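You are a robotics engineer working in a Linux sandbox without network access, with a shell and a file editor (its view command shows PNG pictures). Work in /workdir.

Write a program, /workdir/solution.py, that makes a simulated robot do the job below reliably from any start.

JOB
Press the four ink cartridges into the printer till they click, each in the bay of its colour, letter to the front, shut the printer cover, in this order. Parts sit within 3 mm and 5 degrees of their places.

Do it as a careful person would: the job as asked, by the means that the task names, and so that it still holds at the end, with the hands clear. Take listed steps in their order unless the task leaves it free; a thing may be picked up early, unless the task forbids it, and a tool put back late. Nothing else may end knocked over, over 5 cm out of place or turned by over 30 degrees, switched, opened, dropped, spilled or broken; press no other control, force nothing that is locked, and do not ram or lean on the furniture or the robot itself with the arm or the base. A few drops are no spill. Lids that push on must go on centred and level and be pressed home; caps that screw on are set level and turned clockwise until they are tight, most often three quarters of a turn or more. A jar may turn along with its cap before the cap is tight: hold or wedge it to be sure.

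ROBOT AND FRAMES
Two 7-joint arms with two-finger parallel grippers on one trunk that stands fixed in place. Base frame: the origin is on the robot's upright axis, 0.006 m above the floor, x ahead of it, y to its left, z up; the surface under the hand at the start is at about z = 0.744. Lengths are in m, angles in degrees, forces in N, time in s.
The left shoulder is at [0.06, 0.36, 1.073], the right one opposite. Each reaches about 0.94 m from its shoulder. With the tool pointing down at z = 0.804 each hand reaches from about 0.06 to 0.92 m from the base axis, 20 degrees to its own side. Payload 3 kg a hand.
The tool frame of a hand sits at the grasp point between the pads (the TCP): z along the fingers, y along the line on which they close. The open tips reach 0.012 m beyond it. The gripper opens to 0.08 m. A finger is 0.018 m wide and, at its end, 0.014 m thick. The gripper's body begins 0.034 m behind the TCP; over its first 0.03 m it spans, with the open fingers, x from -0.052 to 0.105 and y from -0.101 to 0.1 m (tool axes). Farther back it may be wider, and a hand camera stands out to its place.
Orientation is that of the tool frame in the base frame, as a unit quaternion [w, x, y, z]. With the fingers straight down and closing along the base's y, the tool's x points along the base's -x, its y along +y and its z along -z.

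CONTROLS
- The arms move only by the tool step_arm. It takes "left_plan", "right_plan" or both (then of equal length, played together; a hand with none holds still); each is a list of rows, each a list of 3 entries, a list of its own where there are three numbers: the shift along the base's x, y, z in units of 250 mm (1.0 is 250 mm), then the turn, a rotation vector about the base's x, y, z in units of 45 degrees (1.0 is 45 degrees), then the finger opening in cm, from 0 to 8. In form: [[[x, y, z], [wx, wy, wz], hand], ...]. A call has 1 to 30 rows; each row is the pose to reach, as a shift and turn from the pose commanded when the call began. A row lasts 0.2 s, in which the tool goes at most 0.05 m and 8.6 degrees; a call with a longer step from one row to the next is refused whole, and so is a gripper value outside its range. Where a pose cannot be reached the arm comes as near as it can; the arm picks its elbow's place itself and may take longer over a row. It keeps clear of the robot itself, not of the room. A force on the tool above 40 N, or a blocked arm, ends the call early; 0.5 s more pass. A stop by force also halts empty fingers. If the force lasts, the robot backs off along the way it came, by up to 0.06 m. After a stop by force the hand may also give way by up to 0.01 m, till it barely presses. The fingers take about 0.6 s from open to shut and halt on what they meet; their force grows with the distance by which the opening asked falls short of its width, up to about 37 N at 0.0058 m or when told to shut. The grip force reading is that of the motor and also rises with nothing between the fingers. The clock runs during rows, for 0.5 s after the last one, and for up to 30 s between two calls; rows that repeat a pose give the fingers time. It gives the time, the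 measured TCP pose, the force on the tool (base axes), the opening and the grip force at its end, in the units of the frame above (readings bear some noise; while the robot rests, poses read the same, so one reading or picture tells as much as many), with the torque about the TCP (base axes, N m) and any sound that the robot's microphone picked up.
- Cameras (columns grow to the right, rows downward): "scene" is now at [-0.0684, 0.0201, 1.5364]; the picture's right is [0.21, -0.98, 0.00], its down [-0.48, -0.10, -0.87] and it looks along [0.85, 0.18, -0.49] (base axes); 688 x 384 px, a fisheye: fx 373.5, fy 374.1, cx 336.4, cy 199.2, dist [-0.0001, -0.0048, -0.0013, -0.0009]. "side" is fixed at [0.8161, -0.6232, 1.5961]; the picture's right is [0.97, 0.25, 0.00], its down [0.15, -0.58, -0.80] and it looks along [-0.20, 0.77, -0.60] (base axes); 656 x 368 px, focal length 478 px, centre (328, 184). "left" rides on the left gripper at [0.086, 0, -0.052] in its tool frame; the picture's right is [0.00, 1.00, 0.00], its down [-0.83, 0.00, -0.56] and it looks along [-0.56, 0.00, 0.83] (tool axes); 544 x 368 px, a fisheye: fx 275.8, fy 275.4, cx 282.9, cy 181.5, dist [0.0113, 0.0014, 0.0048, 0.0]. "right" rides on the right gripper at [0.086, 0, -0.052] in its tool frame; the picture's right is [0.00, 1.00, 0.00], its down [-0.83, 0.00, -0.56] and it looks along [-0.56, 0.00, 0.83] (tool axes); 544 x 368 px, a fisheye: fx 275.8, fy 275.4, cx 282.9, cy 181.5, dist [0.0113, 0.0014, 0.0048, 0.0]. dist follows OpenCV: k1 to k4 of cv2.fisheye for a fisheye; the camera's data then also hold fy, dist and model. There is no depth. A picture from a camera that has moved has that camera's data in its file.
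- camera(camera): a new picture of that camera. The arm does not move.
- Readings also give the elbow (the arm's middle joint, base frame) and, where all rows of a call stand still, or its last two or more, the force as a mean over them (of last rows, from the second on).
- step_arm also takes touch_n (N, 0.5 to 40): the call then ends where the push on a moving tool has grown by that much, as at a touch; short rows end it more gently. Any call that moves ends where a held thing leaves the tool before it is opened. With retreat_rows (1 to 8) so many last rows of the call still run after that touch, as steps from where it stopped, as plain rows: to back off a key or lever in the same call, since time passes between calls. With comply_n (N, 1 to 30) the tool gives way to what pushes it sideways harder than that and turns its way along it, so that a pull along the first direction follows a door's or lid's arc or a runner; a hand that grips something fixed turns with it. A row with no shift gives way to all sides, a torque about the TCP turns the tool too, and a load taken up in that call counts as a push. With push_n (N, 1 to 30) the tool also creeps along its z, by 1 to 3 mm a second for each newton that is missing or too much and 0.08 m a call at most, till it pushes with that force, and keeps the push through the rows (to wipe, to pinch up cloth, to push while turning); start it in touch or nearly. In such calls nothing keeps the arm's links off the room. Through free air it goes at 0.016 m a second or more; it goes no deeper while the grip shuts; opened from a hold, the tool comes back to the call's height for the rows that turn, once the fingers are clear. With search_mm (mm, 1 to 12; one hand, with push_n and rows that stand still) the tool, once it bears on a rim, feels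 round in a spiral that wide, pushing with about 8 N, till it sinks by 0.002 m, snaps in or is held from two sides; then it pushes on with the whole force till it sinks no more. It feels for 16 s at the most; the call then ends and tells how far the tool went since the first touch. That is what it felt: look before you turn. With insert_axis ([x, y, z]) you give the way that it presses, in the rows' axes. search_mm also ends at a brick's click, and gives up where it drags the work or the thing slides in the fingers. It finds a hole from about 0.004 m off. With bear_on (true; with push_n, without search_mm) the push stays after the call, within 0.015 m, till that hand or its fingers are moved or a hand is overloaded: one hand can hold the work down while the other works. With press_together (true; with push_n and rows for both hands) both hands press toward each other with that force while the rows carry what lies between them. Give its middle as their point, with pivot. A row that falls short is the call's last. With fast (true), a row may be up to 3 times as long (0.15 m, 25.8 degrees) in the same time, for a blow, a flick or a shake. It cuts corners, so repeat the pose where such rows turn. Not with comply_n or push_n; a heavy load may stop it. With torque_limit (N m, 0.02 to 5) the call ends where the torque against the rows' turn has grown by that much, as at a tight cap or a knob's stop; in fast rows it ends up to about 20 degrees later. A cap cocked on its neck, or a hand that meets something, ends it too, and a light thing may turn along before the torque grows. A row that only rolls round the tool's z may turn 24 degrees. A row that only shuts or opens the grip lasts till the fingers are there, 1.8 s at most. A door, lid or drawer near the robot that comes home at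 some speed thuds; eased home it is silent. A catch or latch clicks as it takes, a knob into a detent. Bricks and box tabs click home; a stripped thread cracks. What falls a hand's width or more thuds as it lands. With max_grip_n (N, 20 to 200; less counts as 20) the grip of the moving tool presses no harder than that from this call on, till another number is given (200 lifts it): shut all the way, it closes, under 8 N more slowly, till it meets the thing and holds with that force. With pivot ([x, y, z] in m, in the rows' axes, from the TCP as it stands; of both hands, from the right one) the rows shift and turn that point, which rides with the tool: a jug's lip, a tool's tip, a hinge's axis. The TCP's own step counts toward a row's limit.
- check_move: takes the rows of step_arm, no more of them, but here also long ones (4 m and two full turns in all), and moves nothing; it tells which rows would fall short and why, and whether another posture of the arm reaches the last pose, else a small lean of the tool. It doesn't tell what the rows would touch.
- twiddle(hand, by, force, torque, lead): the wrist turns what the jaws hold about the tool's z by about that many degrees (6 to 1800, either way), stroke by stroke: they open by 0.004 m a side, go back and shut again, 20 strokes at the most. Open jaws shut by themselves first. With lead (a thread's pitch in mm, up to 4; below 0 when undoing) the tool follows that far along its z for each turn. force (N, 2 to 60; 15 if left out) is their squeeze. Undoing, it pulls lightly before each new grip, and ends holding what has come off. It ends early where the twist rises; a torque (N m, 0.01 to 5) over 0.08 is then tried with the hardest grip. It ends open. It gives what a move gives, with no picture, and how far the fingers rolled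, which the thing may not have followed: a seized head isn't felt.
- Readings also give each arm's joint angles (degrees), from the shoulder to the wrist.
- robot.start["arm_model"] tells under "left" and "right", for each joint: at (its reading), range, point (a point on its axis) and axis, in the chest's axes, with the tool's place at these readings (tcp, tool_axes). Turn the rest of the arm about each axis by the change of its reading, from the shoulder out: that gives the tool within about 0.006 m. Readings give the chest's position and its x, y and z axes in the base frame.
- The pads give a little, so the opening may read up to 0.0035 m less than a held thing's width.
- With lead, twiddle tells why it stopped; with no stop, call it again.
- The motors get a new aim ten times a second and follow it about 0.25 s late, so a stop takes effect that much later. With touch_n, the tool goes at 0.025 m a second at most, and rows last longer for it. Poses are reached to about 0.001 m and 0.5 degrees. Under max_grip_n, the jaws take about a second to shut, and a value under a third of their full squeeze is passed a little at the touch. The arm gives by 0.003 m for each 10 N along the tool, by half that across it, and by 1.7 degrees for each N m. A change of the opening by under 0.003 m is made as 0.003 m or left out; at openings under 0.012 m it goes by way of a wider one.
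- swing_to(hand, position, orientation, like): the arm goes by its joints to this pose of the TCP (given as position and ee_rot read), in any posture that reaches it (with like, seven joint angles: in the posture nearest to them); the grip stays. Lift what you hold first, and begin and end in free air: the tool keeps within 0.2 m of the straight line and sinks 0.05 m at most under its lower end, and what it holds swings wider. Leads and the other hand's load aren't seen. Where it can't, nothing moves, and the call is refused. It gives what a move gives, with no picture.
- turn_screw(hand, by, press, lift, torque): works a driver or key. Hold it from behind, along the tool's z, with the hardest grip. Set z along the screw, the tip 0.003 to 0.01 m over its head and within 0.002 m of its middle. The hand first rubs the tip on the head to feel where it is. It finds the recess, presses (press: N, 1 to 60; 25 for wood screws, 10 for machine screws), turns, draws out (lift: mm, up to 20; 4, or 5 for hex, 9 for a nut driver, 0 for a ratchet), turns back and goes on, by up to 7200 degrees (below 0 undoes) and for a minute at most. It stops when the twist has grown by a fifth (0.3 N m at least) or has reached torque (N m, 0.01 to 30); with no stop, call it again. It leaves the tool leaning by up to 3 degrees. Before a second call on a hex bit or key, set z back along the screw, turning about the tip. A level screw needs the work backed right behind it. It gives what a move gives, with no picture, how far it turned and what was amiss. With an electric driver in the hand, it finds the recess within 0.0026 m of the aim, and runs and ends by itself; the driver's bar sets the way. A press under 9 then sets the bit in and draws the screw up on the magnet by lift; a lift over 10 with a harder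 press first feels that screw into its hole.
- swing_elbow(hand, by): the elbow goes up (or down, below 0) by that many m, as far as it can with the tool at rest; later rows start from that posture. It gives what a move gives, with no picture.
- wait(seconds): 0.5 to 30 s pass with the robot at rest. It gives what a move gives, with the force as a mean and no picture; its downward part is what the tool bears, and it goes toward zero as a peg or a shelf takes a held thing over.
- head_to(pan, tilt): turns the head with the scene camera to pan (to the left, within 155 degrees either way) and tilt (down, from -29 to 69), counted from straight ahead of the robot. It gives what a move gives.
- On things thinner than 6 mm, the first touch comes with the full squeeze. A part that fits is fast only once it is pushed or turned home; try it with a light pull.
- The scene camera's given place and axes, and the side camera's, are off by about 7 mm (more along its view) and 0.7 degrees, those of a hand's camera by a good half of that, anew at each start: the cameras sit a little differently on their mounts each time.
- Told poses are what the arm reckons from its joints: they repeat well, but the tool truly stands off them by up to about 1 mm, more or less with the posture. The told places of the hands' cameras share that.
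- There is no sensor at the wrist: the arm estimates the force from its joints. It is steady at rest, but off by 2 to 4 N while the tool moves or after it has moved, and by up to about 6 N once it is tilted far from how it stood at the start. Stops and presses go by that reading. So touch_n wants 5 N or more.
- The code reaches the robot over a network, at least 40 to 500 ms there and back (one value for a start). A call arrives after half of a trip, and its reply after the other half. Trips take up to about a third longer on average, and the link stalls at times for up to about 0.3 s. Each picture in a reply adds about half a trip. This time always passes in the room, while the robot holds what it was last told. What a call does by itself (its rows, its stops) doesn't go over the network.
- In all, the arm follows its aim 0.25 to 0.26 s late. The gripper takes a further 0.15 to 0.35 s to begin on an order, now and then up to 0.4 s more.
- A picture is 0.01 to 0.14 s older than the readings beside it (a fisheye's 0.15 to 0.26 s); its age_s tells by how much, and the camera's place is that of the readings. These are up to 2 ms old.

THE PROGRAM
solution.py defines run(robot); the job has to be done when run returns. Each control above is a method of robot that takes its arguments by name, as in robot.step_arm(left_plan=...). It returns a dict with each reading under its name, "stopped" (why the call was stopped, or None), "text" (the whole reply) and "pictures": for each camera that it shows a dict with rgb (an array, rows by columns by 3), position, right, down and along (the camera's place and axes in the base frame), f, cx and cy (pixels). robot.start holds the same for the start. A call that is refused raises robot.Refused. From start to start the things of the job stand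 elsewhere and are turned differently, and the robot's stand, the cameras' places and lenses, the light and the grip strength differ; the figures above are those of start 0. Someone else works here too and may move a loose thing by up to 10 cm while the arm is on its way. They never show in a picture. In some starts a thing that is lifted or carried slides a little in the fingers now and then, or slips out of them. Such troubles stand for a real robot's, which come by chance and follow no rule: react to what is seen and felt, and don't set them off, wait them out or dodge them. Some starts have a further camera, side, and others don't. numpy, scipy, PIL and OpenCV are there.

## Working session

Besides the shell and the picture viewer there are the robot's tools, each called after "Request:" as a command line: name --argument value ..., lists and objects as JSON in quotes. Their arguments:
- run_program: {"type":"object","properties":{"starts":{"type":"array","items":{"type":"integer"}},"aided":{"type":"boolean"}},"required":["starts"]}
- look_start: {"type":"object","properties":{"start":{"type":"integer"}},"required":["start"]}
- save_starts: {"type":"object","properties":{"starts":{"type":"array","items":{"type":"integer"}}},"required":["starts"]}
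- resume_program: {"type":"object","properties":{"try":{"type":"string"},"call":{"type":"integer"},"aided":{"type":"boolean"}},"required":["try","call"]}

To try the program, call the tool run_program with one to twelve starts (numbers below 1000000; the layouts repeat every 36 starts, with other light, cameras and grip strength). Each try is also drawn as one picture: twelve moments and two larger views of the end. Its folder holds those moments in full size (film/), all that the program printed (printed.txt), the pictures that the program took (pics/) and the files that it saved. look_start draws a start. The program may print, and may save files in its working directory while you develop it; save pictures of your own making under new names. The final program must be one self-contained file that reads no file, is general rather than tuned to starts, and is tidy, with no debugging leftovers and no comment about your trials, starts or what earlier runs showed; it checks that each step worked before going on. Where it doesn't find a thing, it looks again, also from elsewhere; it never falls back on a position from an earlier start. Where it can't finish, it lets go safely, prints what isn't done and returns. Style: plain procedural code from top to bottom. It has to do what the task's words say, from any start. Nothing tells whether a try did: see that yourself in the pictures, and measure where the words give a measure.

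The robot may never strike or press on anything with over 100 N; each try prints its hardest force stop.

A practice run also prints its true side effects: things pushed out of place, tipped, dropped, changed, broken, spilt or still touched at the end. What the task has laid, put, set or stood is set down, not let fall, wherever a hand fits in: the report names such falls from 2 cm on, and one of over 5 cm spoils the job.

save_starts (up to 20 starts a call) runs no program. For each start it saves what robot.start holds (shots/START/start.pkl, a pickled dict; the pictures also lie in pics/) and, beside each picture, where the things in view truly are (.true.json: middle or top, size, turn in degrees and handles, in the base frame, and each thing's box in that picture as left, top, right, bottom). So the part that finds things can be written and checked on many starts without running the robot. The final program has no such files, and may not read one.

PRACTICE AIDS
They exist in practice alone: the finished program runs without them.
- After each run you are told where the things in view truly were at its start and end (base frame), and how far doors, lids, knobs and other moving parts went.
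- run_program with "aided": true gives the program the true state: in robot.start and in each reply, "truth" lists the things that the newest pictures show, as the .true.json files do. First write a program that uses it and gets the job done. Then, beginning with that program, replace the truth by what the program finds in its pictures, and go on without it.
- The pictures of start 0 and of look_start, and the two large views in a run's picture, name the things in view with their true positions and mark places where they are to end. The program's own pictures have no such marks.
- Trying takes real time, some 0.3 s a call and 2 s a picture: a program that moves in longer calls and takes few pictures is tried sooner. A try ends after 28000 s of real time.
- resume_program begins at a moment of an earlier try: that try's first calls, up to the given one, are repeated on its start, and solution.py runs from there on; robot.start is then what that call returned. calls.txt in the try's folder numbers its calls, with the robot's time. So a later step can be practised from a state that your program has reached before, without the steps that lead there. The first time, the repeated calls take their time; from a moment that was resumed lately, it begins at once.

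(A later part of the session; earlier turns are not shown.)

View /workdir/v/a.png

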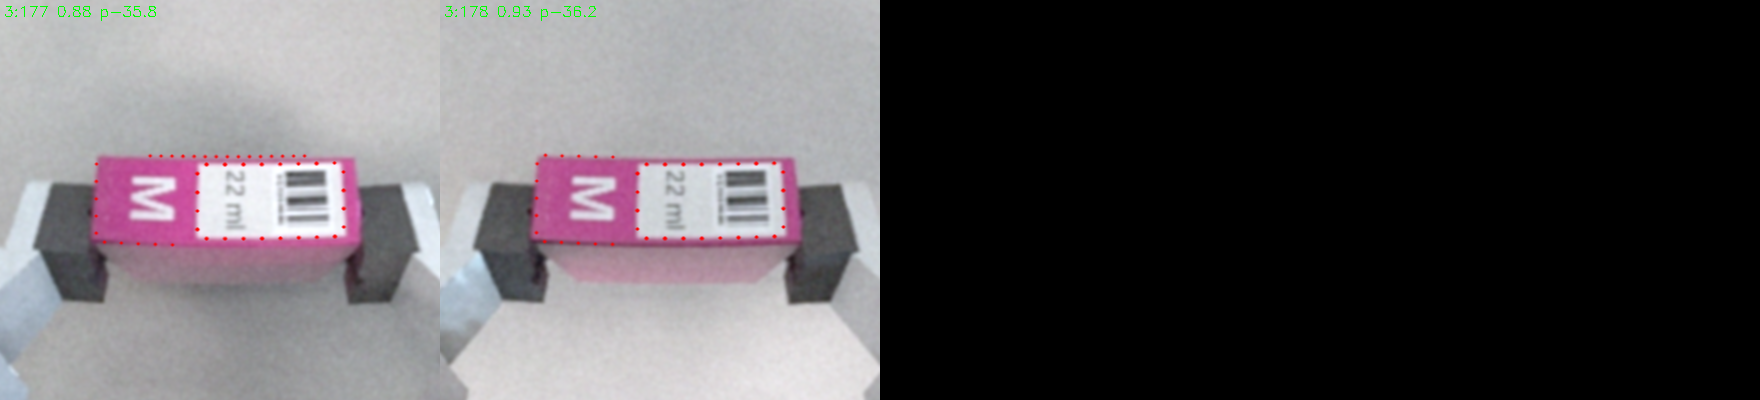

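```bash
cd /workdir && wc -l src/*.py && cat src/a_head.py src/b_arm.py
```

```text
  121 src/a_head.py
  149 src/b_arm.py
  160 src/c_see.py
  249 src/d_find.py
  132 src/e_way.py
   68 src/f_look.py
  130 src/g_plan.py
  159 src/h_carry.py
   56 src/j_cover.py
   59 src/w_run.py
   45 src/x_collect.py
   26 src/y_debug.py
   16 src/z_scatter.py
    6 src/z_survey.py
 1376 total
"""Press four ink cartridges into the bays of their colours, then shut the printer cover.

Lengths are in metres and angles in degrees. A pose is a pair (position, 3x3 axes).
Printer frame: origin in the middle of the cover's hinge, x to the back, y to the left, z up.
Cartridge frame: origin in the middle of the body, axes like the printer's when it sits in its bay.
"""
import functools
import itertools

import cv2
import numpy as np
from scipy.spatial.transform import Rotation

X, Y, Z = np.eye(3)
DOWN = np.diag([-1.0, 1.0, -1.0])       # fingers down, hand camera toward the robot
SIDE = {"left": 1, "right": -1}

# The robot.
TIP = 0.012                             # finger tips beyond the TCP
LENS = np.array([0.0866, 0.0, -0.052])  # hand camera in the tool frame, as drawn
LENS_AXES = Rotation.from_euler("xyz", [-34.2, 0, 90], degrees=True).as_matrix()
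HOVER = 0.06                            # height over a grip from which the hand looks and goes down

# The printer.
HINGE_HEIGHT = 0.139                    # over the desk
CARRIAGE = np.array([-0.0734, -0.051, -0.042])   # top of the carriage, amid the four bays
BAY_Y = {"black": 0.039, "cyan": 0.013, "magenta": -0.013, "yellow": -0.039}
LABEL_X = -0.0335                       # colour labels, from the middle of the bays
SEATED = 0.031                          # top of a latched cartridge over the carriage
COVER_LENGTH = 0.151
COVER_HALF_WIDTH = 0.138
TAB_LENGTH = 0.166

# The workplace. What is fixed on the desk is given as boxes in the printer's frame: middle and half sizes.
DESK = 0.75                             # rough height, only to begin looking
DESK_FRONT = -0.47                      # from the hinge
PRINTER = np.array([[-0.03, 0.0, -0.071], [0.13, 0.178, 0.068]])
SCREEN = np.array([[0.1, -0.41, -0.039], [0.4, 0.02, 0.1]])
DEVICES = np.array([[0.06, 0.68, -0.108], [0.065, 0.315, 0.031]])
FIXTURES = PRINTER, SCREEN, DEVICES

# The cartridges.
HALF = np.array([0.0225, 0.0077, 0.028])
LABEL_MIDDLE = 0.008                    # the white label on the top, behind the middle
FLIPS = [np.diag(signs) for signs in ([1, 1, 1], [1, -1, -1], [-1, 1, -1], [-1, -1, 1])]   # these keep its shape
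CHAMFER = 0.0015                        # round the foot
HOLDER_FLOOR = 0.005                    # a cartridge in the holder stands this much over the desk

# Weights of red, green and blue that bring out each colour.
BRIGHT = np.ones(3) / 3
INK = {"black": -BRIGHT, "cyan": np.array([-1, 0.5, 0.5]),
       "magenta": np.array([0.5, -1, 0.5]), "yellow": np.array([0.5, 0.5, -1])}


class Trouble(Exception):
    """A step cannot be done."""


# ---------------------------------------------------------------- geometry

def turn(axis, degrees):
    return Rotation.from_rotvec(np.asarray(axis, float) * degrees, degrees=True).as_matrix()


def turn_vector(axes):
    return Rotation.from_matrix(axes).as_rotvec(degrees=True)


def unit(vector):
    return vector / (np.linalg.norm(vector, axis=-1, keepdims=True) + 1e-12)


def heading(vector):
    return np.degrees(np.arctan2(vector[..., 1], vector[..., 0]))


def apart(first, second):
    """The distance on the level."""
    return np.linalg.norm((first - second)[..., :2], axis=-1)


def angle_between(first, second):
    return np.degrees(np.arccos(np.clip(first @ second, -1, 1)))


def nearest_axis(axes, direction):
    return max([*axes.T, *-axes.T], key=direction.dot)


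def squared(axes, direction):
    """The axes, turned a little so that the nearest of them lies along the direction."""
    nearest = nearest_axis(axes, direction)
    return turn(unit(np.cross(nearest, direction)), angle_between(nearest, direction)) @ axes


def compose(outer, inner):
    return outer[0] + outer[1] @ inner[0], outer[1] @ inner[1]


def invert(pose):
    return -pose[0] @ pose[1], pose[1].T


def shifted(pose, shift):
    return pose[0] + shift, pose[1]


def place(pose, points):
    """Points of the pose's own frame, in the outer frame."""
    return pose[0] + np.asarray(points, float) @ pose[1].T


def local(pose, points):
    """Points of the outer frame, in the pose's own frame."""
    return (np.asarray(points, float) - pose[0]) @ pose[1]


def grid(*ranges):
    return np.array(list(itertools.product(*ranges)), float)


# ---------------------------------------------------------------- the arms

def shoulder(job, hand):
    return job["chest"] + job["arms"][hand]["point"][0]


def arm_chain(job, hand, angles):
    """For rows of joint angles: the joints' points and axes, the TCP and the tool's axes."""
    arm = job["arms"][hand]
    spin = np.tile(np.eye(3), (len(angles), 1, 1))
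    shift = np.tile(job["chest"], (len(angles), 1))
    points, axes = [], []
    for point, axis, change in zip(arm["point"], arm["axis"], (angles - arm["at"]).T):
        points.append(spin @ point + shift)
        axes.append(spin @ axis)
        spin = spin @ turn(np.outer(change, axis), 1)
        shift = points[-1] - spin @ point
    return np.stack(points, 1), np.stack(axes, 1), spin @ arm["tcp"] + shift, spin @ arm["tool_axes"].T


def arm_postures(job, hand, poses):
    """Elbow-up joint angles for tool poses, the joints' points, and which poses are well within reach."""
    goal = np.array([pose[0] for pose in poses])
    goal_axes = np.array([pose[1] for pose in poses])
    bearing = heading(goal - shoulder(job, hand))
    angles = np.tile([0.0, 25.0, 0.0, 95.0, 0.0, 60.0, 0.0], (len(poses), 1))
    angles[:, 0] = -SIDE[hand] * bearing
    angles[:, 6] = SIDE[hand] * (heading(goal_axes[:, :, 1]) - 90 - bearing)
    upright = np.array([0, 0, 0.3, 0, 0.1, 0, 0])
    for step in range(30):
        points, axes, tcp, tool = arm_chain(job, hand, angles)
        miss = np.hstack([goal - tcp, 0.2 * np.radians(turn_vector(goal_axes @ tool.transpose(0, 2, 1)))])
        slopes = np.concatenate([np.cross(axes, tcp[:, None] - points), 0.2 * axes], 2)
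        ease = -np.radians(angles) * upright * (step < 22)
        rest = miss - np.einsum("nj,njk->nk", ease, slopes)
        normal = slopes.transpose(0, 2, 1) @ slopes + 2e-4 * np.eye(6)
        change = np.degrees(ease + (slopes @ np.linalg.solve(normal, rest[..., None]))[..., 0])
        angles += change / np.maximum(1, np.abs(change).max(1, keepdims=True) / 20)
    angles[:, 6] = (angles[:, 6] + 225) % 360 - 225
    low, high = job["arms"][hand]["range"].T
    good = (np.linalg.norm(miss, axis=1) < 0.002) & (np.abs(angles[:, 2]) < 50) & (angles[:, 3] > 43)
    return angles, points, good & np.all((angles > low + 5) & (angles < high - 5), 1)


def awkwardness(angles):
    """A cost for a posture with a nearly stretched elbow, or a wrist that is nearly straight or rolled far."""
    return (max(0, 65 - angles[3]) / 100 + min(2.5, max(0, abs(angles[4]) - 50) / 12 + max(0, 14 - angles[5]) / 3)
            + abs(angles[6] + 45) / 2000)


def tool_pose(job, hand):
    w, x, y, z = job["reading"][hand + "_ee_rot"]
    return np.array(job["reading"][hand + "_position"]), Rotation.from_quat([x, y, z, w]).as_matrix()


def joint_angles(job, hand):
    return np.array(job["reading"][hand + "_joint angles"])


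def grip_width(job, hand):
    return job["reading"][hand + "_grip_width"]


def note(job, reply):
    job["reading"] = reply
    job["heard"] += str(reply.get("heard") or "")


def settle(job, hand):
    """Let the arm come to rest, and reckon further moves from where it truly is."""
    note(job, job["robot"].wait(seconds=0.6))
    job["aim"][hand] = tool_pose(job, hand)


def follow(job, hand, poses, **options):
    """Lead the tool through poses, one a row. Returns why it was stopped, or None."""
    for first in range(0, len(poses), 30):
        position, axes = job["aim"][hand]
        part = poses[first:first + 30]
        rows = [[((p - position) / 0.25).tolist(), (turn_vector(a @ axes.T) / 45).tolist(),
                 100 * job["opening"][hand]] for p, a in part]
        note(job, job["robot"].step_arm(**{hand + "_plan": rows}, **options))
        job["aim"][hand] = part[-1]
        fell_short = np.linalg.norm(tool_pose(job, hand)[0] - part[-1][0]) > 0.02
        stopped = job["reading"]["stopped"] or ("the arm fell short" if fell_short else None)
        if stopped or "push_n" in options:
            settle(job, hand)
        if job["held"] and (grip_width(job, hand) < 0.01 or job["reading"][hand + "_grip_force"] < 3):
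            job["opening"][hand], job["held"] = opening_for(job["held"]), None
            raise Trouble(f"the {job['colour']} cartridge slipped out of the fingers")
        if stopped:
            return stopped
    return None


def straight(start, goal, speed):
    """Evenly spaced row poses along the straight way from start to goal."""
    shift, spin = goal[0] - start[0], turn_vector(goal[1] @ start[1].T)
    count = int(max(np.linalg.norm(shift) / (0.2 * speed), np.linalg.norm(spin) / 7) + 1)
    return [(start[0] + shift * k / count, turn(spin, k / count) @ start[1]) for k in range(1, count + 1)]


def move(job, hand, goal, speed=0.1, **options):
    return follow(job, hand, straight(job["aim"][hand], goal, speed), **options)


def lift(job, hand, height, speed=0.06):
    return move(job, hand, shifted(job["aim"][hand], height * Z), speed)


def lower(job, hand, goal, speed=0.025):
    """Go down to the goal unless something is felt twice running. Returns how far above it the tool has stayed."""
    if move(job, hand, goal, speed, touch_n=7):
        move(job, hand, goal, 0.012, touch_n=11)
    return tool_pose(job, hand)[0][2] - goal[0][2]


def set_fingers(job, hand, opening):
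    if opening != job["opening"][hand]:
        job["opening"][hand] = opening
        follow(job, hand, [job["aim"][hand]] * 3)


def swinging(job, hand, start, goal):
    """Row poses from start to goal that turn the hand the way round which its last joint allows."""
    ends = []
    for position, axes in (start, goal):
        lean = unit(np.cross(axes[:, 2], Z)) * angle_between(axes[:, 2], -Z)
        middle = heading(position - shoulder(job, hand)) - 45 * SIDE[hand]
        yaw = heading((turn(lean, -1) @ axes)[:, 1]) - 90
        ends.append(np.r_[position, lean, middle + (yaw - middle + 180) % 360 - 180])
    change = ends[1] - ends[0]
    count = int(max(np.linalg.norm(change[:3]) / 0.035, np.linalg.norm(change[3:]) / 6.5) + 1)
    rows = [ends[0] + change * k / count for k in range(1, count + 1)]
    return [(row[:3], turn(row[3:6], 1) @ turn(Z, row[6]) @ DOWN) for row in rows]


def new_job(robot):
    start = robot.start
    job = {"robot": robot, "reading": start, "heard": "", "chest": np.array(start["chest position"]),
           "arms": {hand: {key: np.array(value) for key, value in start["arm_model"][hand].items()} for hand in SIDE},
           "opening": {hand: 0.08 for hand in SIDE}, "mount": {hand: (LENS, LENS_AXES) for hand in SIDE},
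           "printer": None, "cover": [100, 110, 120, 130], "cartridges": {}, "held": None, "colour": None, "out": None,
           "ruled out": {colour: [] for colour in BAY_Y}, "failed grips": [], "shots": [], "seated": [],
           "setbacks": []}
    job["aim"] = {hand: tool_pose(job, hand) for hand in SIDE}
    return job
```

```bash
cd /workdir && cat src/h_carry.py src/w_run.py src/y_debug.py
```

```text
# ---------------------------------------------------------------- moving cartridges

def displacement(first, second):
    """How far the faces of a cartridge in two poses are from each other, at the most."""
    return np.linalg.norm(place(first, np.diag(HALF)) - place(second, np.diag(HALF)), axis=1).max()


def look_down_at(job, hand, colour):
    """Measure a resting cartridge from the hand that hovers over it. Returns how far off it was."""
    before, shot = job["cartridges"][colour], photograph(job, hand)
    same, reverse = (refine_resting([shot], colour, (before[0], axes), 0.016)
                     for axes in turned(before[1], nearest_axis(before[1], Z), (0, 180)))
    pose, merit = reverse if reverse[1] > same[1] + 0.12 else same
    pose = np.r_[pose[0][:2], before[0][2]], pose[1]
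    LOG("hover", colour, (pose[0] - before[0]) * 1000, turn_vector(pose[1] @ before[1].T), round(merit, 2))
    merit += 0.12 * (displacement(pose, before) < 0.005)
    if merit < 0.6:
        spots = desk_spots(job, colour)
        spots = spots[apart(spots, before[0]) < 0.06]
        other, other_merit = find_cartridge(job, [desk_view(shot, whole=True)], colour, spots)
        if other_merit > max(merit + 0.03, 0.4):
            pose = min([(other[0], other[1] @ flip) for flip in FLIPS], key=lambda alike: displacement(alike, before))
            pose, merit = right_way_round([shot], colour, pose) if on_its_side(pose[1]) else other, other_merit
    if merit < 0.31:
        job["ruled out"][colour].append(before[0])
        raise Trouble(f"the {colour} cartridge is no longer where it was seen")
    job["cartridges"][colour] = pose
    return displacement(pose, before)


def look_in_hand(job, hand, colour):
    """Measure how the cartridge sits between the fingers. Returns whether it was made out."""
    held = find_held(photograph(job, hand), colour, job["held"])
    job["held"] = held or job["held"]
    return held is not None


def let_go(job, hand):
    opening, job["held"] = max(opening_for(job["held"]), min(0.08, grip_width(job, hand) + 0.008)), None
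    set_fingers(job, hand, opening)
    lift(job, hand, 0.045)


def pick_up(job, colour):
    """Take a cartridge and lift it. Returns the hand and the quarter turn that it is to give the cartridge."""
    for _ in range(3):
        hand, tool, roll = choose_grip(job, colour)
        held = compose(invert(tool), job["cartridges"][colour])
        job["opening"][hand] = 0.08
        job["failed grips"].append(tool)
        travel(job, hand, shifted(tool, hover_shift(job, colour)))
        job["failed grips"].pop()
        if look_down_at(job, hand, colour) < 0.007:
            break
    else:
        raise Trouble(f"the {colour} cartridge does not stay where it is seen")
    tool = compose(job["cartridges"][colour], invert(held))
    over = shifted(tool, hover_shift(job, colour))
    move(job, hand, over)
    set_fingers(job, hand, opening_for(held))
    left = lower(job, hand, tool)
    if left < 0.005:
        set_fingers(job, hand, 0)
    LOG("shut", round(left * 1000, 1), grip_width(job, hand), job["reading"][hand + "_grip_force"], job["reading"][hand + "_force"])
    excess = grip_width(job, hand) - 2 * HALF[np.abs(held[1][1]).argmax()]
    if not -0.003 < excess < 0.007:
        job["failed grips"].append(tool)
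        set_fingers(job, hand, opening_for(held))
        raise Trouble(f"the fingers did not get hold of the {colour} cartridge")
    job["held"] = (held[0] * [1, 0, 1], squared(held[1], Y)) if excess < 0.0015 else held
    del job["cartridges"][colour]
    if move(job, hand, shifted(over, 0.005 * Z), 0.06):
        raise Trouble(f"the hand was stopped while lifting the {colour} cartridge")
    return hand, roll


def set_down(job, hand, colour, roll):
    """Leave the held cartridge on the free desk, where it can be taken in a better grip."""
    for _ in range(3):
        planned = job["held"]
        pose = resting_place(job, hand, colour, job["aim"][hand], planned, roll)
        if pose is None:
            raise Trouble(f"there is no place to set the {colour} cartridge down")
        travel(job, hand, compose(shifted(pose, 0.02 * Z), invert(planned)))
        seen, roll = look_in_hand(job, hand, colour), 0
        if np.linalg.norm(turn_vector(job["held"][1] @ planned[1].T)) < 8:
            break
    else:
        seen, job["held"] = False, planned
    left = lower(job, hand, compose(shifted(pose, -(0.002 if seen else 0.015) * Z), invert(job["held"])), 0.015)
    LOG("set", round(left * 1000, 1), job["reading"][hand + "_force"])
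    let_go(job, hand)
    if not seen:
        raise Trouble(f"the {colour} cartridge was not made out in the hand")
    job["cartridges"][colour] = pose


def off_bay(job, colour):
    """For the held cartridge's foot: its depth in the bay and its distance from the bay's axis; and its slant."""
    pose = compose(invert(bay_pose(job, colour, 0)), compose(tool_pose(job, "right"), job["held"]))
    foot = place(pose, -HALF[2] * Z)
    return -HALF[2] - foot[2], np.linalg.norm(foot[:2]), np.linalg.norm(turn_vector(pose[1]))


def put_in_bay(job, colour):
    """Set the held cartridge into the mouth of its bay. Returns False, still holding it, if it needs another grip."""
    travel(job, "right", compose(bay_pose(job, colour, -0.05), invert(job["held"])))
    job["heard"] = ""
    lowest = place(job["printer"], CARRIAGE)[2] + SEATED + TIP + 0.001
    for _ in range(8):
        if not look_in_hand(job, "right", colour):
            break
        depth, aside, slant = off_bay(job, colour)
        LOG("off bay", round(depth * 1000, 1), round(aside * 1000, 1), round(slant, 1))
        if depth > 0.004 and aside < 0.007 and slant < 7:
            let_go(job, "right")
            return True
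        if not fits_bay("right", job["held"]):
            break
        over = compose(bay_pose(job, colour, -0.004), invert(job["held"]))
        if depth > -0.002:
            lift(job, "right", depth + 0.014)
        move(job, "right", (np.r_[over[0][:2], job["aim"]["right"][0][2]], over[1]))
        if -0.007 < depth < -0.002:
            lower(job, "right", (np.r_[over[0][:2], lowest], over[1]), 0.012)
            if off_bay(job, colour)[0] < 0.003:
                follow(job, "right", [job["aim"]["right"]] * 3, push_n=6, search_mm=3, insert_axis=[0, 0, -1])
                LOG("searched", off_bay(job, colour))
        elif lower(job, "right", over) > 0.012:
            lift(job, "right", 0.03)
            raise Trouble(f"something is in the way over the {colour} bay")
    lift(job, "right", 0.06)
    return False


def press(job, tool):
    """Press down with the right hand, ever more firmly, on what is home at this tool pose. Returns whether it is."""
    start = job["aim"]["right"]
    for beyond in (0.004, 0.008, 0.012, 0.016):
        stopped = move(job, "right", shifted(tool, -beyond * Z), 0.012, touch_n=34)
        height = tool_pose(job, "right")[0][2] - tool[0][2]
        clicked = "snap" in job["heard"] or "click" in job["heard"]
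        LOG("press", job["heard"], round(height * 1000, 1), job["reading"]["right_force"])
        if clicked or stopped:
            break
    move(job, "right", start)
    return -0.003 < height < (0.004 if clicked else 0.001)


def latch(job, colour):
    """Press a cartridge that stands in its bay until it clicks."""
    tool = compose(job["printer"], (CARRIAGE + [0, BAY_Y[colour], SEATED + TIP], DOWN))
    set_fingers(job, "right", 0)
    move(job, "right", shifted(tool, 0.025 * Z))
    if not press(job, tool):
        raise Trouble(f"the {colour} cartridge did not click into its bay")
    job["seated"].append(colour)


# ---------------------------------------------------------------- the job

def load_cartridge(job, colour):
    """Bring a cartridge into its bay, setting it down on the way as often as it needs a better grip."""
    job["colour"] = colour
    for _ in range(5):
        hand, roll = pick_up(job, colour)
        if fits_bay(hand, job["held"]) and put_in_bay(job, colour):
            latch(job, colour)
            return
        set_down(job, hand, colour, roll)
    raise Trouble(f"the {colour} cartridge could not be brought into a good grip")


def load_cartridges(job):
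    """Load all that are still out: those that gave no trouble first, standing before lying, outer before inner."""
    job["cartridges"] = {}
    look_for(job, [colour for colour in BAY_Y if colour not in job["seated"]])
    ranks = {colour: (job["setbacks"].count(colour) // 2, moves_left(pose[1]), -local(job["printer"], pose[0])[1])
             for colour, pose in job["cartridges"].items()}
    for colour in sorted(ranks, key=ranks.get):
        load_cartridge(job, colour)
    for colour in BAY_Y:
        if colour not in job["seated"]:
            job["colour"], job["ruled out"][colour] = colour, []
            raise Trouble(f"the {colour} cartridge was not found")


def free_hand(job):
    """After a setback: raise the hand that is out, and set down what it still holds."""
    if job["out"]:
        lift(job, job["out"], np.clip(DESK + 0.21 - job["aim"][job["out"]][0][2], 0, 0.06))
    if job["held"]:
        set_down(job, job["out"], job["colour"], 0)


def run(robot):
    job = new_job(robot)
    while job["cover"] and len(job["setbacks"]) < 20:
        try:
            free_hand(job)
            if not job["printer"]:
                find_printer(job)
            load_cartridges(job)
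            shut_cover(job)
        except (Trouble, robot.Refused) as trouble:
            LOG("TROUBLE", trouble)
            job["setbacks"].append(job["colour"])
    try:
        free_hand(job)
        park(job, job["out"] or "right")
    except (Trouble, robot.Refused) as trouble:
        print(trouble)
    for colour in BAY_Y:
        if colour not in job["seated"]:
            print(f"Not done: the {colour} cartridge is not in its bay.")
    print("Not done: the cover is not shut." if job["cover"] else "Done.")


# ---------------------------------------------------------------- development only
import re, pickle, inspect, time
np.set_printoptions(precision=1, suppress=True, linewidth=200)
_count = [0]
_last = {}
_photograph, _note = photograph, note
def LOG(*a):
    with open('log.txt', 'a') as f: print(round(_last.get('clock', 0)), f'#{_count[0] - 1}', *a, file=f)
def note(job, reply):
    _last['clock'] = reply['clock']
    if reply['stopped'] or reply.get('heard'): LOG('  !', reply['stopped'], reply.get('heard'))
    if 'short' in reply['text'] or 'reach' in reply['text']: LOG('  TEXT', re.findall('[^\\n]*(?:short|reach)[^\\n]*', reply['text'])[0].replace('\n', ' '))
    for h in SIDE:
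        q = np.array(reply[h + '_joint angles'])
        if (abs(q[2]) > 55 or abs(q[4]) > 75) and np.abs(q - _last.get(h, 0)).max() > 15: LOG('  POSTURE', h, q.round()); _last[h] = q
    _note(job, reply)
def photograph(job, hand):
    shot = _photograph(job, hand)
    who = inspect.stack()[1].function
    pickle.dump({'pic': shot['lens'], 'pose': shot['tool'], 'w': shot['width'], 'hand': hand,
                 'job': {k: v for k, v in job.items() if k not in ('robot', 'shots', 'reading')}},
                open(f'{_count[0]:02d}_{who}.pkl', 'wb'))
    _count[0] += 1
    return shot
```

```bash
cd /workdir && cat src/c_see.py src/d_find.py
```

```text
# ---------------------------------------------------------------- fitting outlines to pictures

def develop(job, hand, picture, tool, width):
    """A hand camera's picture, white-balanced, with the pose of the tool and of the camera."""
    rgb = cv2.GaussianBlur(picture["rgb"].astype(np.float32), (0, 0), 0.7)
    rgb /= np.percentile(rgb, 75, axis=(0, 1)).astype(np.float32)
    return {"rgb": rgb, "lens": picture, "hand": hand, "tool": tool, "width": width,
            "camera": compose(tool, job["mount"][hand])}


def photograph(job, hand):
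    settle(job, hand)
    picture = job["robot"].camera(camera=hand)["pictures"][hand]
    return develop(job, hand, picture, tool_pose(job, hand), grip_width(job, hand))


def project(shot, points):
    """Pixels of points of the base frame in a fisheye picture."""
    lens, seen = shot["lens"], local(shot["camera"], points)
    off_axis = np.hypot(seen[..., 0], seen[..., 1]) + 1e-12
    angle = np.arctan2(off_axis, seen[..., 2])
    scale = angle * np.polyval([*lens["dist"][::-1], 1], angle ** 2) / off_axis
    return seen[..., :2] * scale[..., None] * [lens["f"], lens["fy"]] + [lens["cx"], lens["cy"]]


def sample(image, pixels, outside=0):
    """The image's values at a two-dimensional array of pixels."""
    return cv2.remap(image, pixels.astype(np.float32), None, cv2.INTER_LINEAR, borderValue=(outside,) * 3)


def edge(start, end, inward, facing, contrast, rim=False, either_way=False):
    """Samples along an edge, one a row. Going inward, the colour changes by contrast; a rim shows only as silhouette."""
    count = max(3, int(np.linalg.norm(np.subtract(end, start)) / 0.003))
    points = np.linspace(start, end, 2 * count + 1)[1::2]
    return np.hstack([points, np.tile(np.r_[inward, facing, contrast, rim, either_way], (count, 1))])


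def rectangle(middle, half, facing, contrast, **kind):
    """The four edges of a rectangle that is square to the axes."""
    first, second = np.eye(3)[np.abs(facing) < 0.5]
    sides = [(sign * across, along) for across, along in ((first, second), (second, first)) for sign in (1, -1)]
    return np.vstack([edge(middle - (inward + along) * half, middle - (inward - along) * half,
                           inward, facing, contrast, **kind) for inward, along in sides])


def in_picture(shot, points):
    pixels = project(shot, points)
    return np.all((pixels > 8) & (pixels < np.array(shot["rgb"].shape[1::-1]) - 8), 1)


def visible(shot, pose, edges):
    toward = unit(local(pose, shot["camera"][0]) - edges[:, :3])
    shown = ((np.sum(toward * edges[:, 6:9], 1) > 0.3 * (1 - edges[:, 12]))
             & (np.sum(toward * edges[:, 3:6], 1) > edges[:, 12] - 1)
             & (np.abs(np.sum(toward * np.cross(edges[:, 3:6], edges[:, 6:9]), 1)) < 0.95))
    return edges[shown & in_picture(shot, place(pose, edges[:, :3]))]


def nudged(pose, change):
    return compose(pose, (change[:3], turn(change[3:], 1)))


def edge_misses(shot, pose, edges, reach):
    """How far each edge sample lies from the picture's edge, how clear that is, and how the pose moves it."""
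    points, inward = edges[:, :3], edges[:, 3:6]
    pixels = project(shot, place(pose, points))
    along = project(shot, place(pose, points + 1e-4 * np.cross(inward, edges[:, 6:9]))) - pixels
    across = unit(along[:, ::-1] * [1, -1])
    across *= np.sign(np.sum(across * (project(shot, place(pose, points + 1e-4 * inward)) - pixels), 1))[:, None]
    steps = np.arange(-reach - 1.5, reach + 1.6, 0.5)
    colours = sample(shot["rgb"], pixels[:, None] + steps[:, None] * across[:, None])
    level = np.einsum("nsc,nc->ns", colours, edges[:, 9:12])
    rise = level[:, 4:] - level[:, :-4]
    rise = np.where(edges[:, [13]], np.abs(rise), rise)
    best = 1 + np.argmax((rise * np.exp(-0.5 * (steps[2:-2] / reach) ** 2))[:, 1:-1], 1)
    before, peak, after = (rise[np.arange(len(rise)), best + k] for k in (-1, 0, 1))
    miss = steps[best + 2] + np.clip(0.25 * (after - before) / np.maximum(2 * peak - before - after, 1e-6), -1, 1)
    clear = np.clip(peak / (0.03 + 0.1 * colours.mean((1, 2))) - 0.3, 0, 1)
    slopes = [np.sum((project(shot, place(nudged(pose, step), points)) - pixels) * across, 1) / 1e-5
              for step in 1e-5 * np.eye(6)]
    return miss, clear, np.stack(slopes, 1)


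def fit(shots, edges, pose, spread, reaches):
    """Refine a pose, known to within spread (shifts, then turns), seeking its edges within reaches of pixels.

    Returns the pose and the share of the edges that the pictures bear out.
    """
    change, support = np.zeros(6), 0.0
    for reach in reaches:
        now = nudged(pose, change)
        shown = [(shot, visible(shot, now, edges)) for shot in shots]
        found = [edge_misses(shot, now, part, reach) for shot, part in shown if len(part)]
        if not found:
            return pose, 0.0
        miss, clear, slopes = (np.concatenate(part) for part in zip(*found))
        stiffness, step = np.diag(4 / np.square(spread)), np.zeros(6)
        for tolerance in (reach, reach / 2, reach / 4):
            weighted = slopes.T * clear / (1 + ((miss - slopes @ step) / tolerance) ** 2)
            step = np.linalg.solve(weighted @ slopes + stiffness, weighted @ miss - stiffness @ change)
        change += step
        support = np.mean(clear * (np.abs(miss - slopes @ step) < 1.2))
    return nudged(pose, change), support


def agreement(shots, edges, positions, axes, gap):
    """For each position: the edge samples whose two sides, gap apart, show the contrast, less those that don't."""
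    total = np.zeros(len(positions))
    points, inward, facing = (edges[:, k:k + 3] @ axes.T for k in (0, 3, 6))
    step = unit(inward - edges[:, [12]] * facing) * gap / 2
    for shot in shots:
        toward = unit(shot["camera"][0] - positions)
        shown = (toward @ facing.T > 0.3 * (1 - edges[:, 12])) & (toward @ inward.T > edges[:, 12] - 1)
        used = shown.any(0)
        if used.any():
            inner, outer = (sample(shot["rgb"], project(shot, positions[:, None] + side[used]), np.nan)
                            for side in (points + step, points - step))
            rise = np.sum((inner - outer) * edges[used, 9:12], 2) / (0.04 + 0.12 * (inner + outer) @ BRIGHT)
            rise = np.where(edges[used, 13], np.abs(rise) - 0.3, rise)
            total += np.nansum((np.tanh(rise) - 0.25) * shown[:, used], 1)
    return total


def best_poses(shots, edges, positions, orientations, gap, count=1):
    """Of all pairs of a position and an orientation, those that agree best with the pictures."""
    scores = np.array([agreement(shots, edges, positions, axes, gap) for axes in orientations])
    best = []
    while len(best) < count and np.isfinite(scores).any():
        row, column = np.unravel_index(scores.argmax(), scores.shape)
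        best.append((positions[column], orientations[row]))
        scores[:, np.linalg.norm(positions - positions[column], axis=1) < 0.011] = -np.inf
    return best


def finger_edges(width):
    """The outline of the dark finger pads, in the tool frame."""
    edges = []
    for side in (1, -1):
        back, front = side * (width / 2 + 0.009), side * (width / 2 + 0.001)
        edges += [edge([0.009, back, -0.005], [0.009, back, 0.01], -side * Y, X, -BRIGHT),
                  edge([0.009, back, -0.005], [-0.009, back, -0.005], -side * Y, -Z, -BRIGHT),
                  edge([0.009, back, 0.01], [0.009, front, 0.01], -Z, X, -BRIGHT),
                  edge([-0.009, back, -0.005], [-0.009, front, -0.005], X, -Z, -BRIGHT)]
    return np.vstack(edges)


def calibrate(job, hand, shots):
    """Find how the camera sits on the hand from the fingers in its pictures. Returns whether they were seen."""
    mount, edges = job["mount"][hand], finger_edges(shots[0]["width"])
    views = [dict(shot, camera=mount) for shot in shots]
    fingers, = best_poses(views, edges, grid(*[np.arange(-0.014, 0.0141, 0.001)] * 3), [np.eye(3)], 0.002)
    fingers, support = fit(views, edges, fingers, [0.005] * 3 + [0.5] * 3, (3, 2, 2, 2))
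    if support < 0.5:
        return False
    job["mount"][hand] = compose(invert(fingers), mount)
    for shot in shots:
        shot["camera"] = compose(shot["tool"], job["mount"][hand])
    return True


# ---------------------------------------------------------------- finding things in pictures

def inked(shots, positions, colour):
    """Which positions have this colour close by in most of the pictures that show them."""
    levels = []
    for shot in shots:
        ink = cv2.dilate(shot["rgb"] @ INK[colour].astype(np.float32), np.ones((7, 7)))
        levels.append(sample(ink, project(shot, positions)[None], np.nan)[0])
    levels = np.array(levels) - (-0.55 if colour == "black" else 0.15)
    return (levels > 0).sum(0) > (levels < 0).sum(0)


def plain(shots, positions):
    """Which positions lie amid an evenly coloured patch in some picture."""
    return np.any([sample(shot["plain"], project(shot, positions)[None])[0] > 0.5 for shot in shots], 0)


def turned(axes, axis, angles):
    return [turn(axis, angle) @ axes for angle in angles]


def carriage_edges():
    """The colour labels and the dark mouths of the bays, from the middle of the magenta label."""
    edges = []
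    for colour, y in BAY_Y.items():
        label = (y - BAY_Y["magenta"]) * Y
        edges += [rectangle(label, [0.009, 0.011, 0], Z, BRIGHT),
                  rectangle(label, [0.0077, 0.0097, 0], Z, INK[colour]),
                  rectangle(label - LABEL_X * X, [0.023, 0.008, 0], Z, -2 * BRIGHT)]
    return np.vstack(edges)


def find_carriage(shot):
    """The pose of the magenta label on the carriage, and the share of the carriage's edges borne out."""
    spots = grid(np.arange(0.45, 1.0, 0.004), np.arange(-0.65, 0.25, 0.004), [DESK + HINGE_HEIGHT + CARRIAGE[2]])
    edges = carriage_edges()
    guesses = best_poses([shot], edges[::2], spots[inked([shot], spots, "magenta")],
                         turned(np.eye(3), Z, range(-32, 33, 4)), 0.005, 3)
    fits = [fit([shot], edges, guess, [0.01] * 3 + [0.1, 0.1, 5], (3, 2, 2, 2)) for guess in guesses]
    return max(fits, key=lambda result: result[1], default=(None, 0.0))


def on_its_side(axes):
    return abs(axes[2, 1]) > 0.55


@functools.cache
def cartridge_edges(colour, side_up=False):
    """The body's silhouette, the white letter plate on its front and the white label on its top.

    A wide face that is turned up to the light shows its own outline too; otherwise the label counts thrice.
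    """
    rims = np.vstack([rectangle(facing * HALF, HALF, facing, INK[colour], rim=True) for facing in (X, -X, Y, -Y, Z, -Z)])
    rims[:, 2] = np.maximum(rims[:, 2], CHAMFER - HALF[2])
    beside_label = (rims[:, 2] > HALF[2] - 0.003) & (rims[:, 0] > -0.007)
    paper = np.maximum(-INK[colour], -0.2)
    plate = rectangle([-HALF[0], 0, 0.015], [0, 0.0064, 0.0064], -X, paper)
    label = rectangle([LABEL_MIDDLE, 0, HALF[2]], [0.0127, 0.0065, 0], Z, paper)
    faces = [rectangle(side * HALF, HALF, side, INK[colour], either_way=True) for side in (Y, -Y)]
    return np.vstack([rims[~beside_label], plate, label, *(faces if side_up else [label, label])])


def cartridge_marks(colour):
    """Short lines from which label, letter plate, chip and key rib stretch away, as far as they show on this colour."""
    paper, rib = np.maximum(-INK[colour], -0.2) * (0.4 if colour == "black" else 1), BAY_Y[colour] / 8
    marks = [edge([-0.005, -0.003, HALF[2]], [-0.005, 0.003, HALF[2]], X, Z, paper),
             edge([-HALF[0], -0.004, 0.006], [-HALF[0], 0.004, 0.006], Z, -X, paper)] * 3
    if colour != "yellow":
        marks.append(edge([HALF[0], -0.003, -0.002], [HALF[0], 0.003, -0.002], Z, X, paper))
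    if colour != "black":
        marks += [edge([0.0235, rib, -0.005], [0.026, rib, -0.005], -Z, side, INK[colour]) for side in (Y, -Y)]
    return np.vstack(marks)


def right_way_round(shots, colour, pose):
    """The pose, or one with the same silhouette or the same place of the label if that agrees clearly better."""
    alike = [pose] + [(pose[0], pose[1] @ flip) for flip in FLIPS[1:]]
    edges, gaps = cartridge_marks(colour), np.linspace(0.006, 0.03, 10)
    if pose[1][2, 2] > 0.7 and not on_its_side(pose[1]):
        alike.append(compose(pose, (2 * LABEL_MIDDLE * X, turn(Z, 180))))
        edges, gaps = cartridge_edges(colour), [0.003]
    return max(alike, key=lambda other: 5 * (other is pose) + sum(
        agreement(shots, edges, other[0][None], other[1], gap)[0] for gap in gaps))


def desk_height(job):
    return job["printer"][0][2] - HINGE_HEIGHT


def half_height(axes):
    return np.abs(axes[2]) @ HALF


def colours_at(shot, pose, points):
    return sample(shot["rgb"], project(shot, place(pose, points))[None], 1)[0]


def is_ink(rgb, colour):
    """Which of these picture colours are those of the cartridge's plastic."""
    bright = rgb @ BRIGHT
    strengths = {name: rgb @ weights / (0.2 + bright) for name, weights in INK.items()}
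    strongest = np.max(list(strengths.values()), 0)
    if colour == "black":
        return (strongest < 0.2) & (bright < 0.55)
    return (strongest > 0.16) & (strengths[colour] == strongest)


def roughness(shot, pose):
    """How uneven the colour of a cartridge's upturned wide face looks; 1 if that is not in sight."""
    side = np.sign(pose[1][2, 1])
    if side * unit(local(pose, shot["camera"][0]))[1] < 0.35:
        return 1.0
    points = grid(np.linspace(-0.7, 0.7, 6), [side], np.linspace(-0.7, 0.7, 7)) * HALF
    bright = (colours_at(shot, pose, points) @ BRIGHT).reshape(6, 7)
    return max(np.diff(bright, 2, axis).std() for axis in (0, 1)) / (bright.mean() + 0.1)


def likeness(shots, colour, pose):
    """From 0 to 1: whether the colour fills a cartridge's outline and ends there."""
    edges, inside, outside = cartridge_edges(colour), [], []
    for shot in shots:
        rims = visible(shot, pose, edges[edges[:, 12] > 0])
        if len(rims):
            inward = rims[:, 3:6] - rims[:, 6:9]
            inner, outer = (colours_at(shot, pose, rims[:, :3] + by * inward) for by in (0.002, -0.0025))
            inside.append(is_ink(inner, colour).mean())
            outside.append((is_ink(outer, colour) & (outer @ BRIGHT < 1.3 * inner @ BRIGHT)).mean())
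    return min(1, np.mean(inside) / 0.7) * (1 - 0.5 * np.mean(outside)) if inside else 0.0


def outline_edges(colour, axes):
    """The edges that place a resting cartridge before it is known which way round it is."""
    edges = cartridge_edges(colour, on_its_side(axes))
    return edges if on_its_side(axes) or axes[2, 2] > 0.7 else edges[edges[:, 12] > 0]


def views_of(shots, pose):
    """The nearest pictures, all by one camera, that show most of a cartridge."""
    views = [shot for shot in shots if in_picture(shot, place(pose, grid(*[(-1, 0, 1)] * 3) * HALF)).mean() > 0.8]
    views.sort(key=lambda shot: np.linalg.norm(shot["camera"][0] - pose[0]))
    return [shot for shot in views if shot["hand"] == views[0]["hand"]][:4]


def refine_resting(shots, colour, pose, reach):
    """Fit a cartridge within reach of a guess of known height and slant. Returns its pose and a merit from 0 to 1."""
    shots, outline = views_of(shots, pose), outline_edges(colour, pose[1])
    if not shots:
        return pose, 0.0
    steps = np.linspace(-reach, reach, int(reach / 0.0008))
    pose, = best_poses(shots, outline[::2], pose[0] + grid(steps, steps, [0]),
                       turned(pose[1], Z, range(-12, 13, 4)), 0.003)
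    upward = pose[1][2] ** 2
    spread = np.r_[0.006 - (0.0058 if on_its_side(pose[1]) else 0.005) * upward, 0.1 + 8 * upward]
    pixels = np.clip(0.8 / np.linalg.norm(shots[0]["camera"][0] - pose[0]), 3, 6)
    pose = right_way_round(shots, colour, fit(shots, outline, pose, spread, (pixels, 2))[0])
    pose, support = fit(shots, cartridge_edges(colour, on_its_side(pose[1])), pose, spread, (pixels, 2.5, 2))
    if on_its_side(pose[1]):
        support *= np.interp(min(roughness(shot, pose) for shot in shots), [0.15, 0.4], [1, 0.3])
    return pose, support * likeness(views_of(shots, pose), colour, pose)


def refine_propped(shots, colour, pose):
    """The same for a cartridge that may lie on something or lean against it, at any height and slant."""
    views, outline, alike = views_of(shots, pose), outline_edges(colour, pose[1]), [pose[1]]
    if on_its_side(pose[1]):
        alike = [pose[1] @ axes for flip in FLIPS for axes in turned(flip, Y, (0, 90))]
    for step in (0.005, 0.004, 0.0025):
        slants = [turn(axis, 2500 * step) @ axes for axis in grid(*[(-1, 0, 1)] * 3) for axes in alike]
        pose, = best_poses(views, outline[::2], pose[0] + 0.7 * step * grid(*[range(-2, 3)] * 3), slants, step)
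        alike = [pose[1]]
    pose, _ = fit(views, outline, pose, [0.005] * 3 + [8] * 3, (3, 2, 2))
    return refine_resting(views, colour, pose, 0.0025)


def desk_spots(job, colour):
    """Places on the desk where a cartridge may be."""
    spots = grid(np.arange(DESK_FRONT + 0.01, 0.2, 0.005), np.arange(-0.36, 0.7, 0.005), [-HINGE_HEIGHT])
    for middle, half in FIXTURES:
        spots = spots[np.any(np.abs(spots - middle) > half + 0.012, 1)]
    spots = place(job["printer"], spots)
    for position in [pose[0] for other, pose in job["cartridges"].items() if other != colour] + job["ruled out"][colour]:
        spots = spots[apart(spots, position) > 0.014]
    return spots


def guesses(shots, colour, middles, rests):
    """The likeliest rough poses of a cartridge that has one of these middles and rests in one of these ways."""
    side = on_its_side(rests[0])
    middles = middles[inked(shots, middles, colour) & (plain(shots, middles) | ~side)]
    orientations = [axes for rest in rests for axes in turned(rest, Z, range(0, 180 if side else 360, 15))]
    return best_poses(shots, outline_edges(colour, rests[0])[::3], middles, orientations, 0.005, 3)


def plausibility(job, pose):
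    """From 0 to 1: less for an unsteady pose, and where the dark, lettered devices can be taken for a cartridge."""
    borne = -0.006 < pose[0][2] - half_height(pose[1]) - desk_height(job) < 0.028
    usual = on_its_side(pose[1]) or pose[1][2, 2] > 0.7
    at_devices = np.all(np.abs(local(job["printer"], pose[0]) - DEVICES[0]) < DEVICES[1] + 0.03)
    return borne * (1 if usual else 0.75) * (0.5 if at_devices else 1)


def find_cartridge(job, shots, colour, spots):
    """The likeliest pose of a cartridge at these spots, level or else propped up, and its merit."""
    found, lying = [], turn(X, 90)
    for rest in (np.eye(3), lying, turn(Y, 90), turn(X, 180)):
        height = half_height(rest) + 0.7 * HOLDER_FLOOR * (rest[2, 2] == 1)
        for guess in guesses(shots, colour, spots + height * Z, [rest]):
            pose, merit = refine_resting(shots, colour, guess, 0.005)
            found.append((pose, merit * plausibility(job, pose)))
    job["dev"] = list(found)
    if all(merit < 0.62 for _, merit in found):
        slants = [turn(axis, 22) @ lying for axis in grid(range(-2, 3), range(-2, 3), [0]) if axis @ axis < 5]
        leans = [turn(axis, 15) for axis in (X, -X, Y, -Y, 2 * X, -2 * X)]
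        for rests, height in ((slants, 0.016), (slants, 0.026), (slants, 0.036), (leans, 0.036)):
            for guess in guesses(shots, colour, spots + height * Z, rests):
                pose, merit = refine_propped(shots, colour, guess)
                found.append((pose, 0.85 * merit * plausibility(job, pose)))
    job["dev2"] = found[len(job["dev"]):]; LOG("found", colour, *[(np.round(local(job["printer"], r[0][0]) * 1000).astype(int).tolist(), r[0][1][2].round(2).tolist(), round(float(r[1]), 2)) for r in sorted(found, key=lambda r: -r[1])[:1]])
    return max(found, key=lambda result: result[1], default=(None, 0.0))


def find_held(shot, colour, held):
    """The pose in the tool's frame of a held cartridge, which may have slid or turned between the pads, or None."""
    view = dict(shot, camera=compose(invert(shot["tool"]), shot["camera"]))
    edges = cartridge_edges(colour, colour == "black" and on_its_side(shot["tool"][1] @ held[1]))
    steps, closing = np.arange(-0.015, 0.0151, 0.0015), np.abs(held[1][1])
    rough, found = [held], []
    for spin in turned(np.eye(3), Y, range(-36, 37, 12)):
        rough += best_poses([view], edges[::2], spin @ held[0] + grid(steps, [0], steps),
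                             turned(spin @ held[1], Y, (-4, 0, 4)), 0.002)
    for guess in rough:
        pose, support = fit([view], edges, right_way_round([view], colour, guess),
                            np.r_[0.005 - 0.003 * closing, 1 + 8 * closing], (4, 3, 2, 2, 2))
        merit = support * likeness([shot], colour, compose(shot["tool"], pose))
        change = 10 * np.linalg.norm(pose[0] - held[0]) + np.linalg.norm(turn_vector(pose[1] @ held[1].T)) / 70
        found.append((pose, merit, merit - min(change, 0.18 if closing[1] > 0.7 else 0.5)))
    pose, merit, _ = max(found, key=lambda result: result[2])
    LOG("held", colour, (pose[0] - held[0]) * 1000, turn_vector(pose[1] @ held[1].T), round(merit, 2))
    return pose if merit > 0.3 else None


def cluttered(shots, points):
    """Which points no picture shows against the bare desk, so that something may stand there."""
    free = np.zeros(len(points), bool)
    for shot in shots:
        free |= sample(shot["bare"], project(shot, points)[None])[0] > 0.5
    return ~free
```

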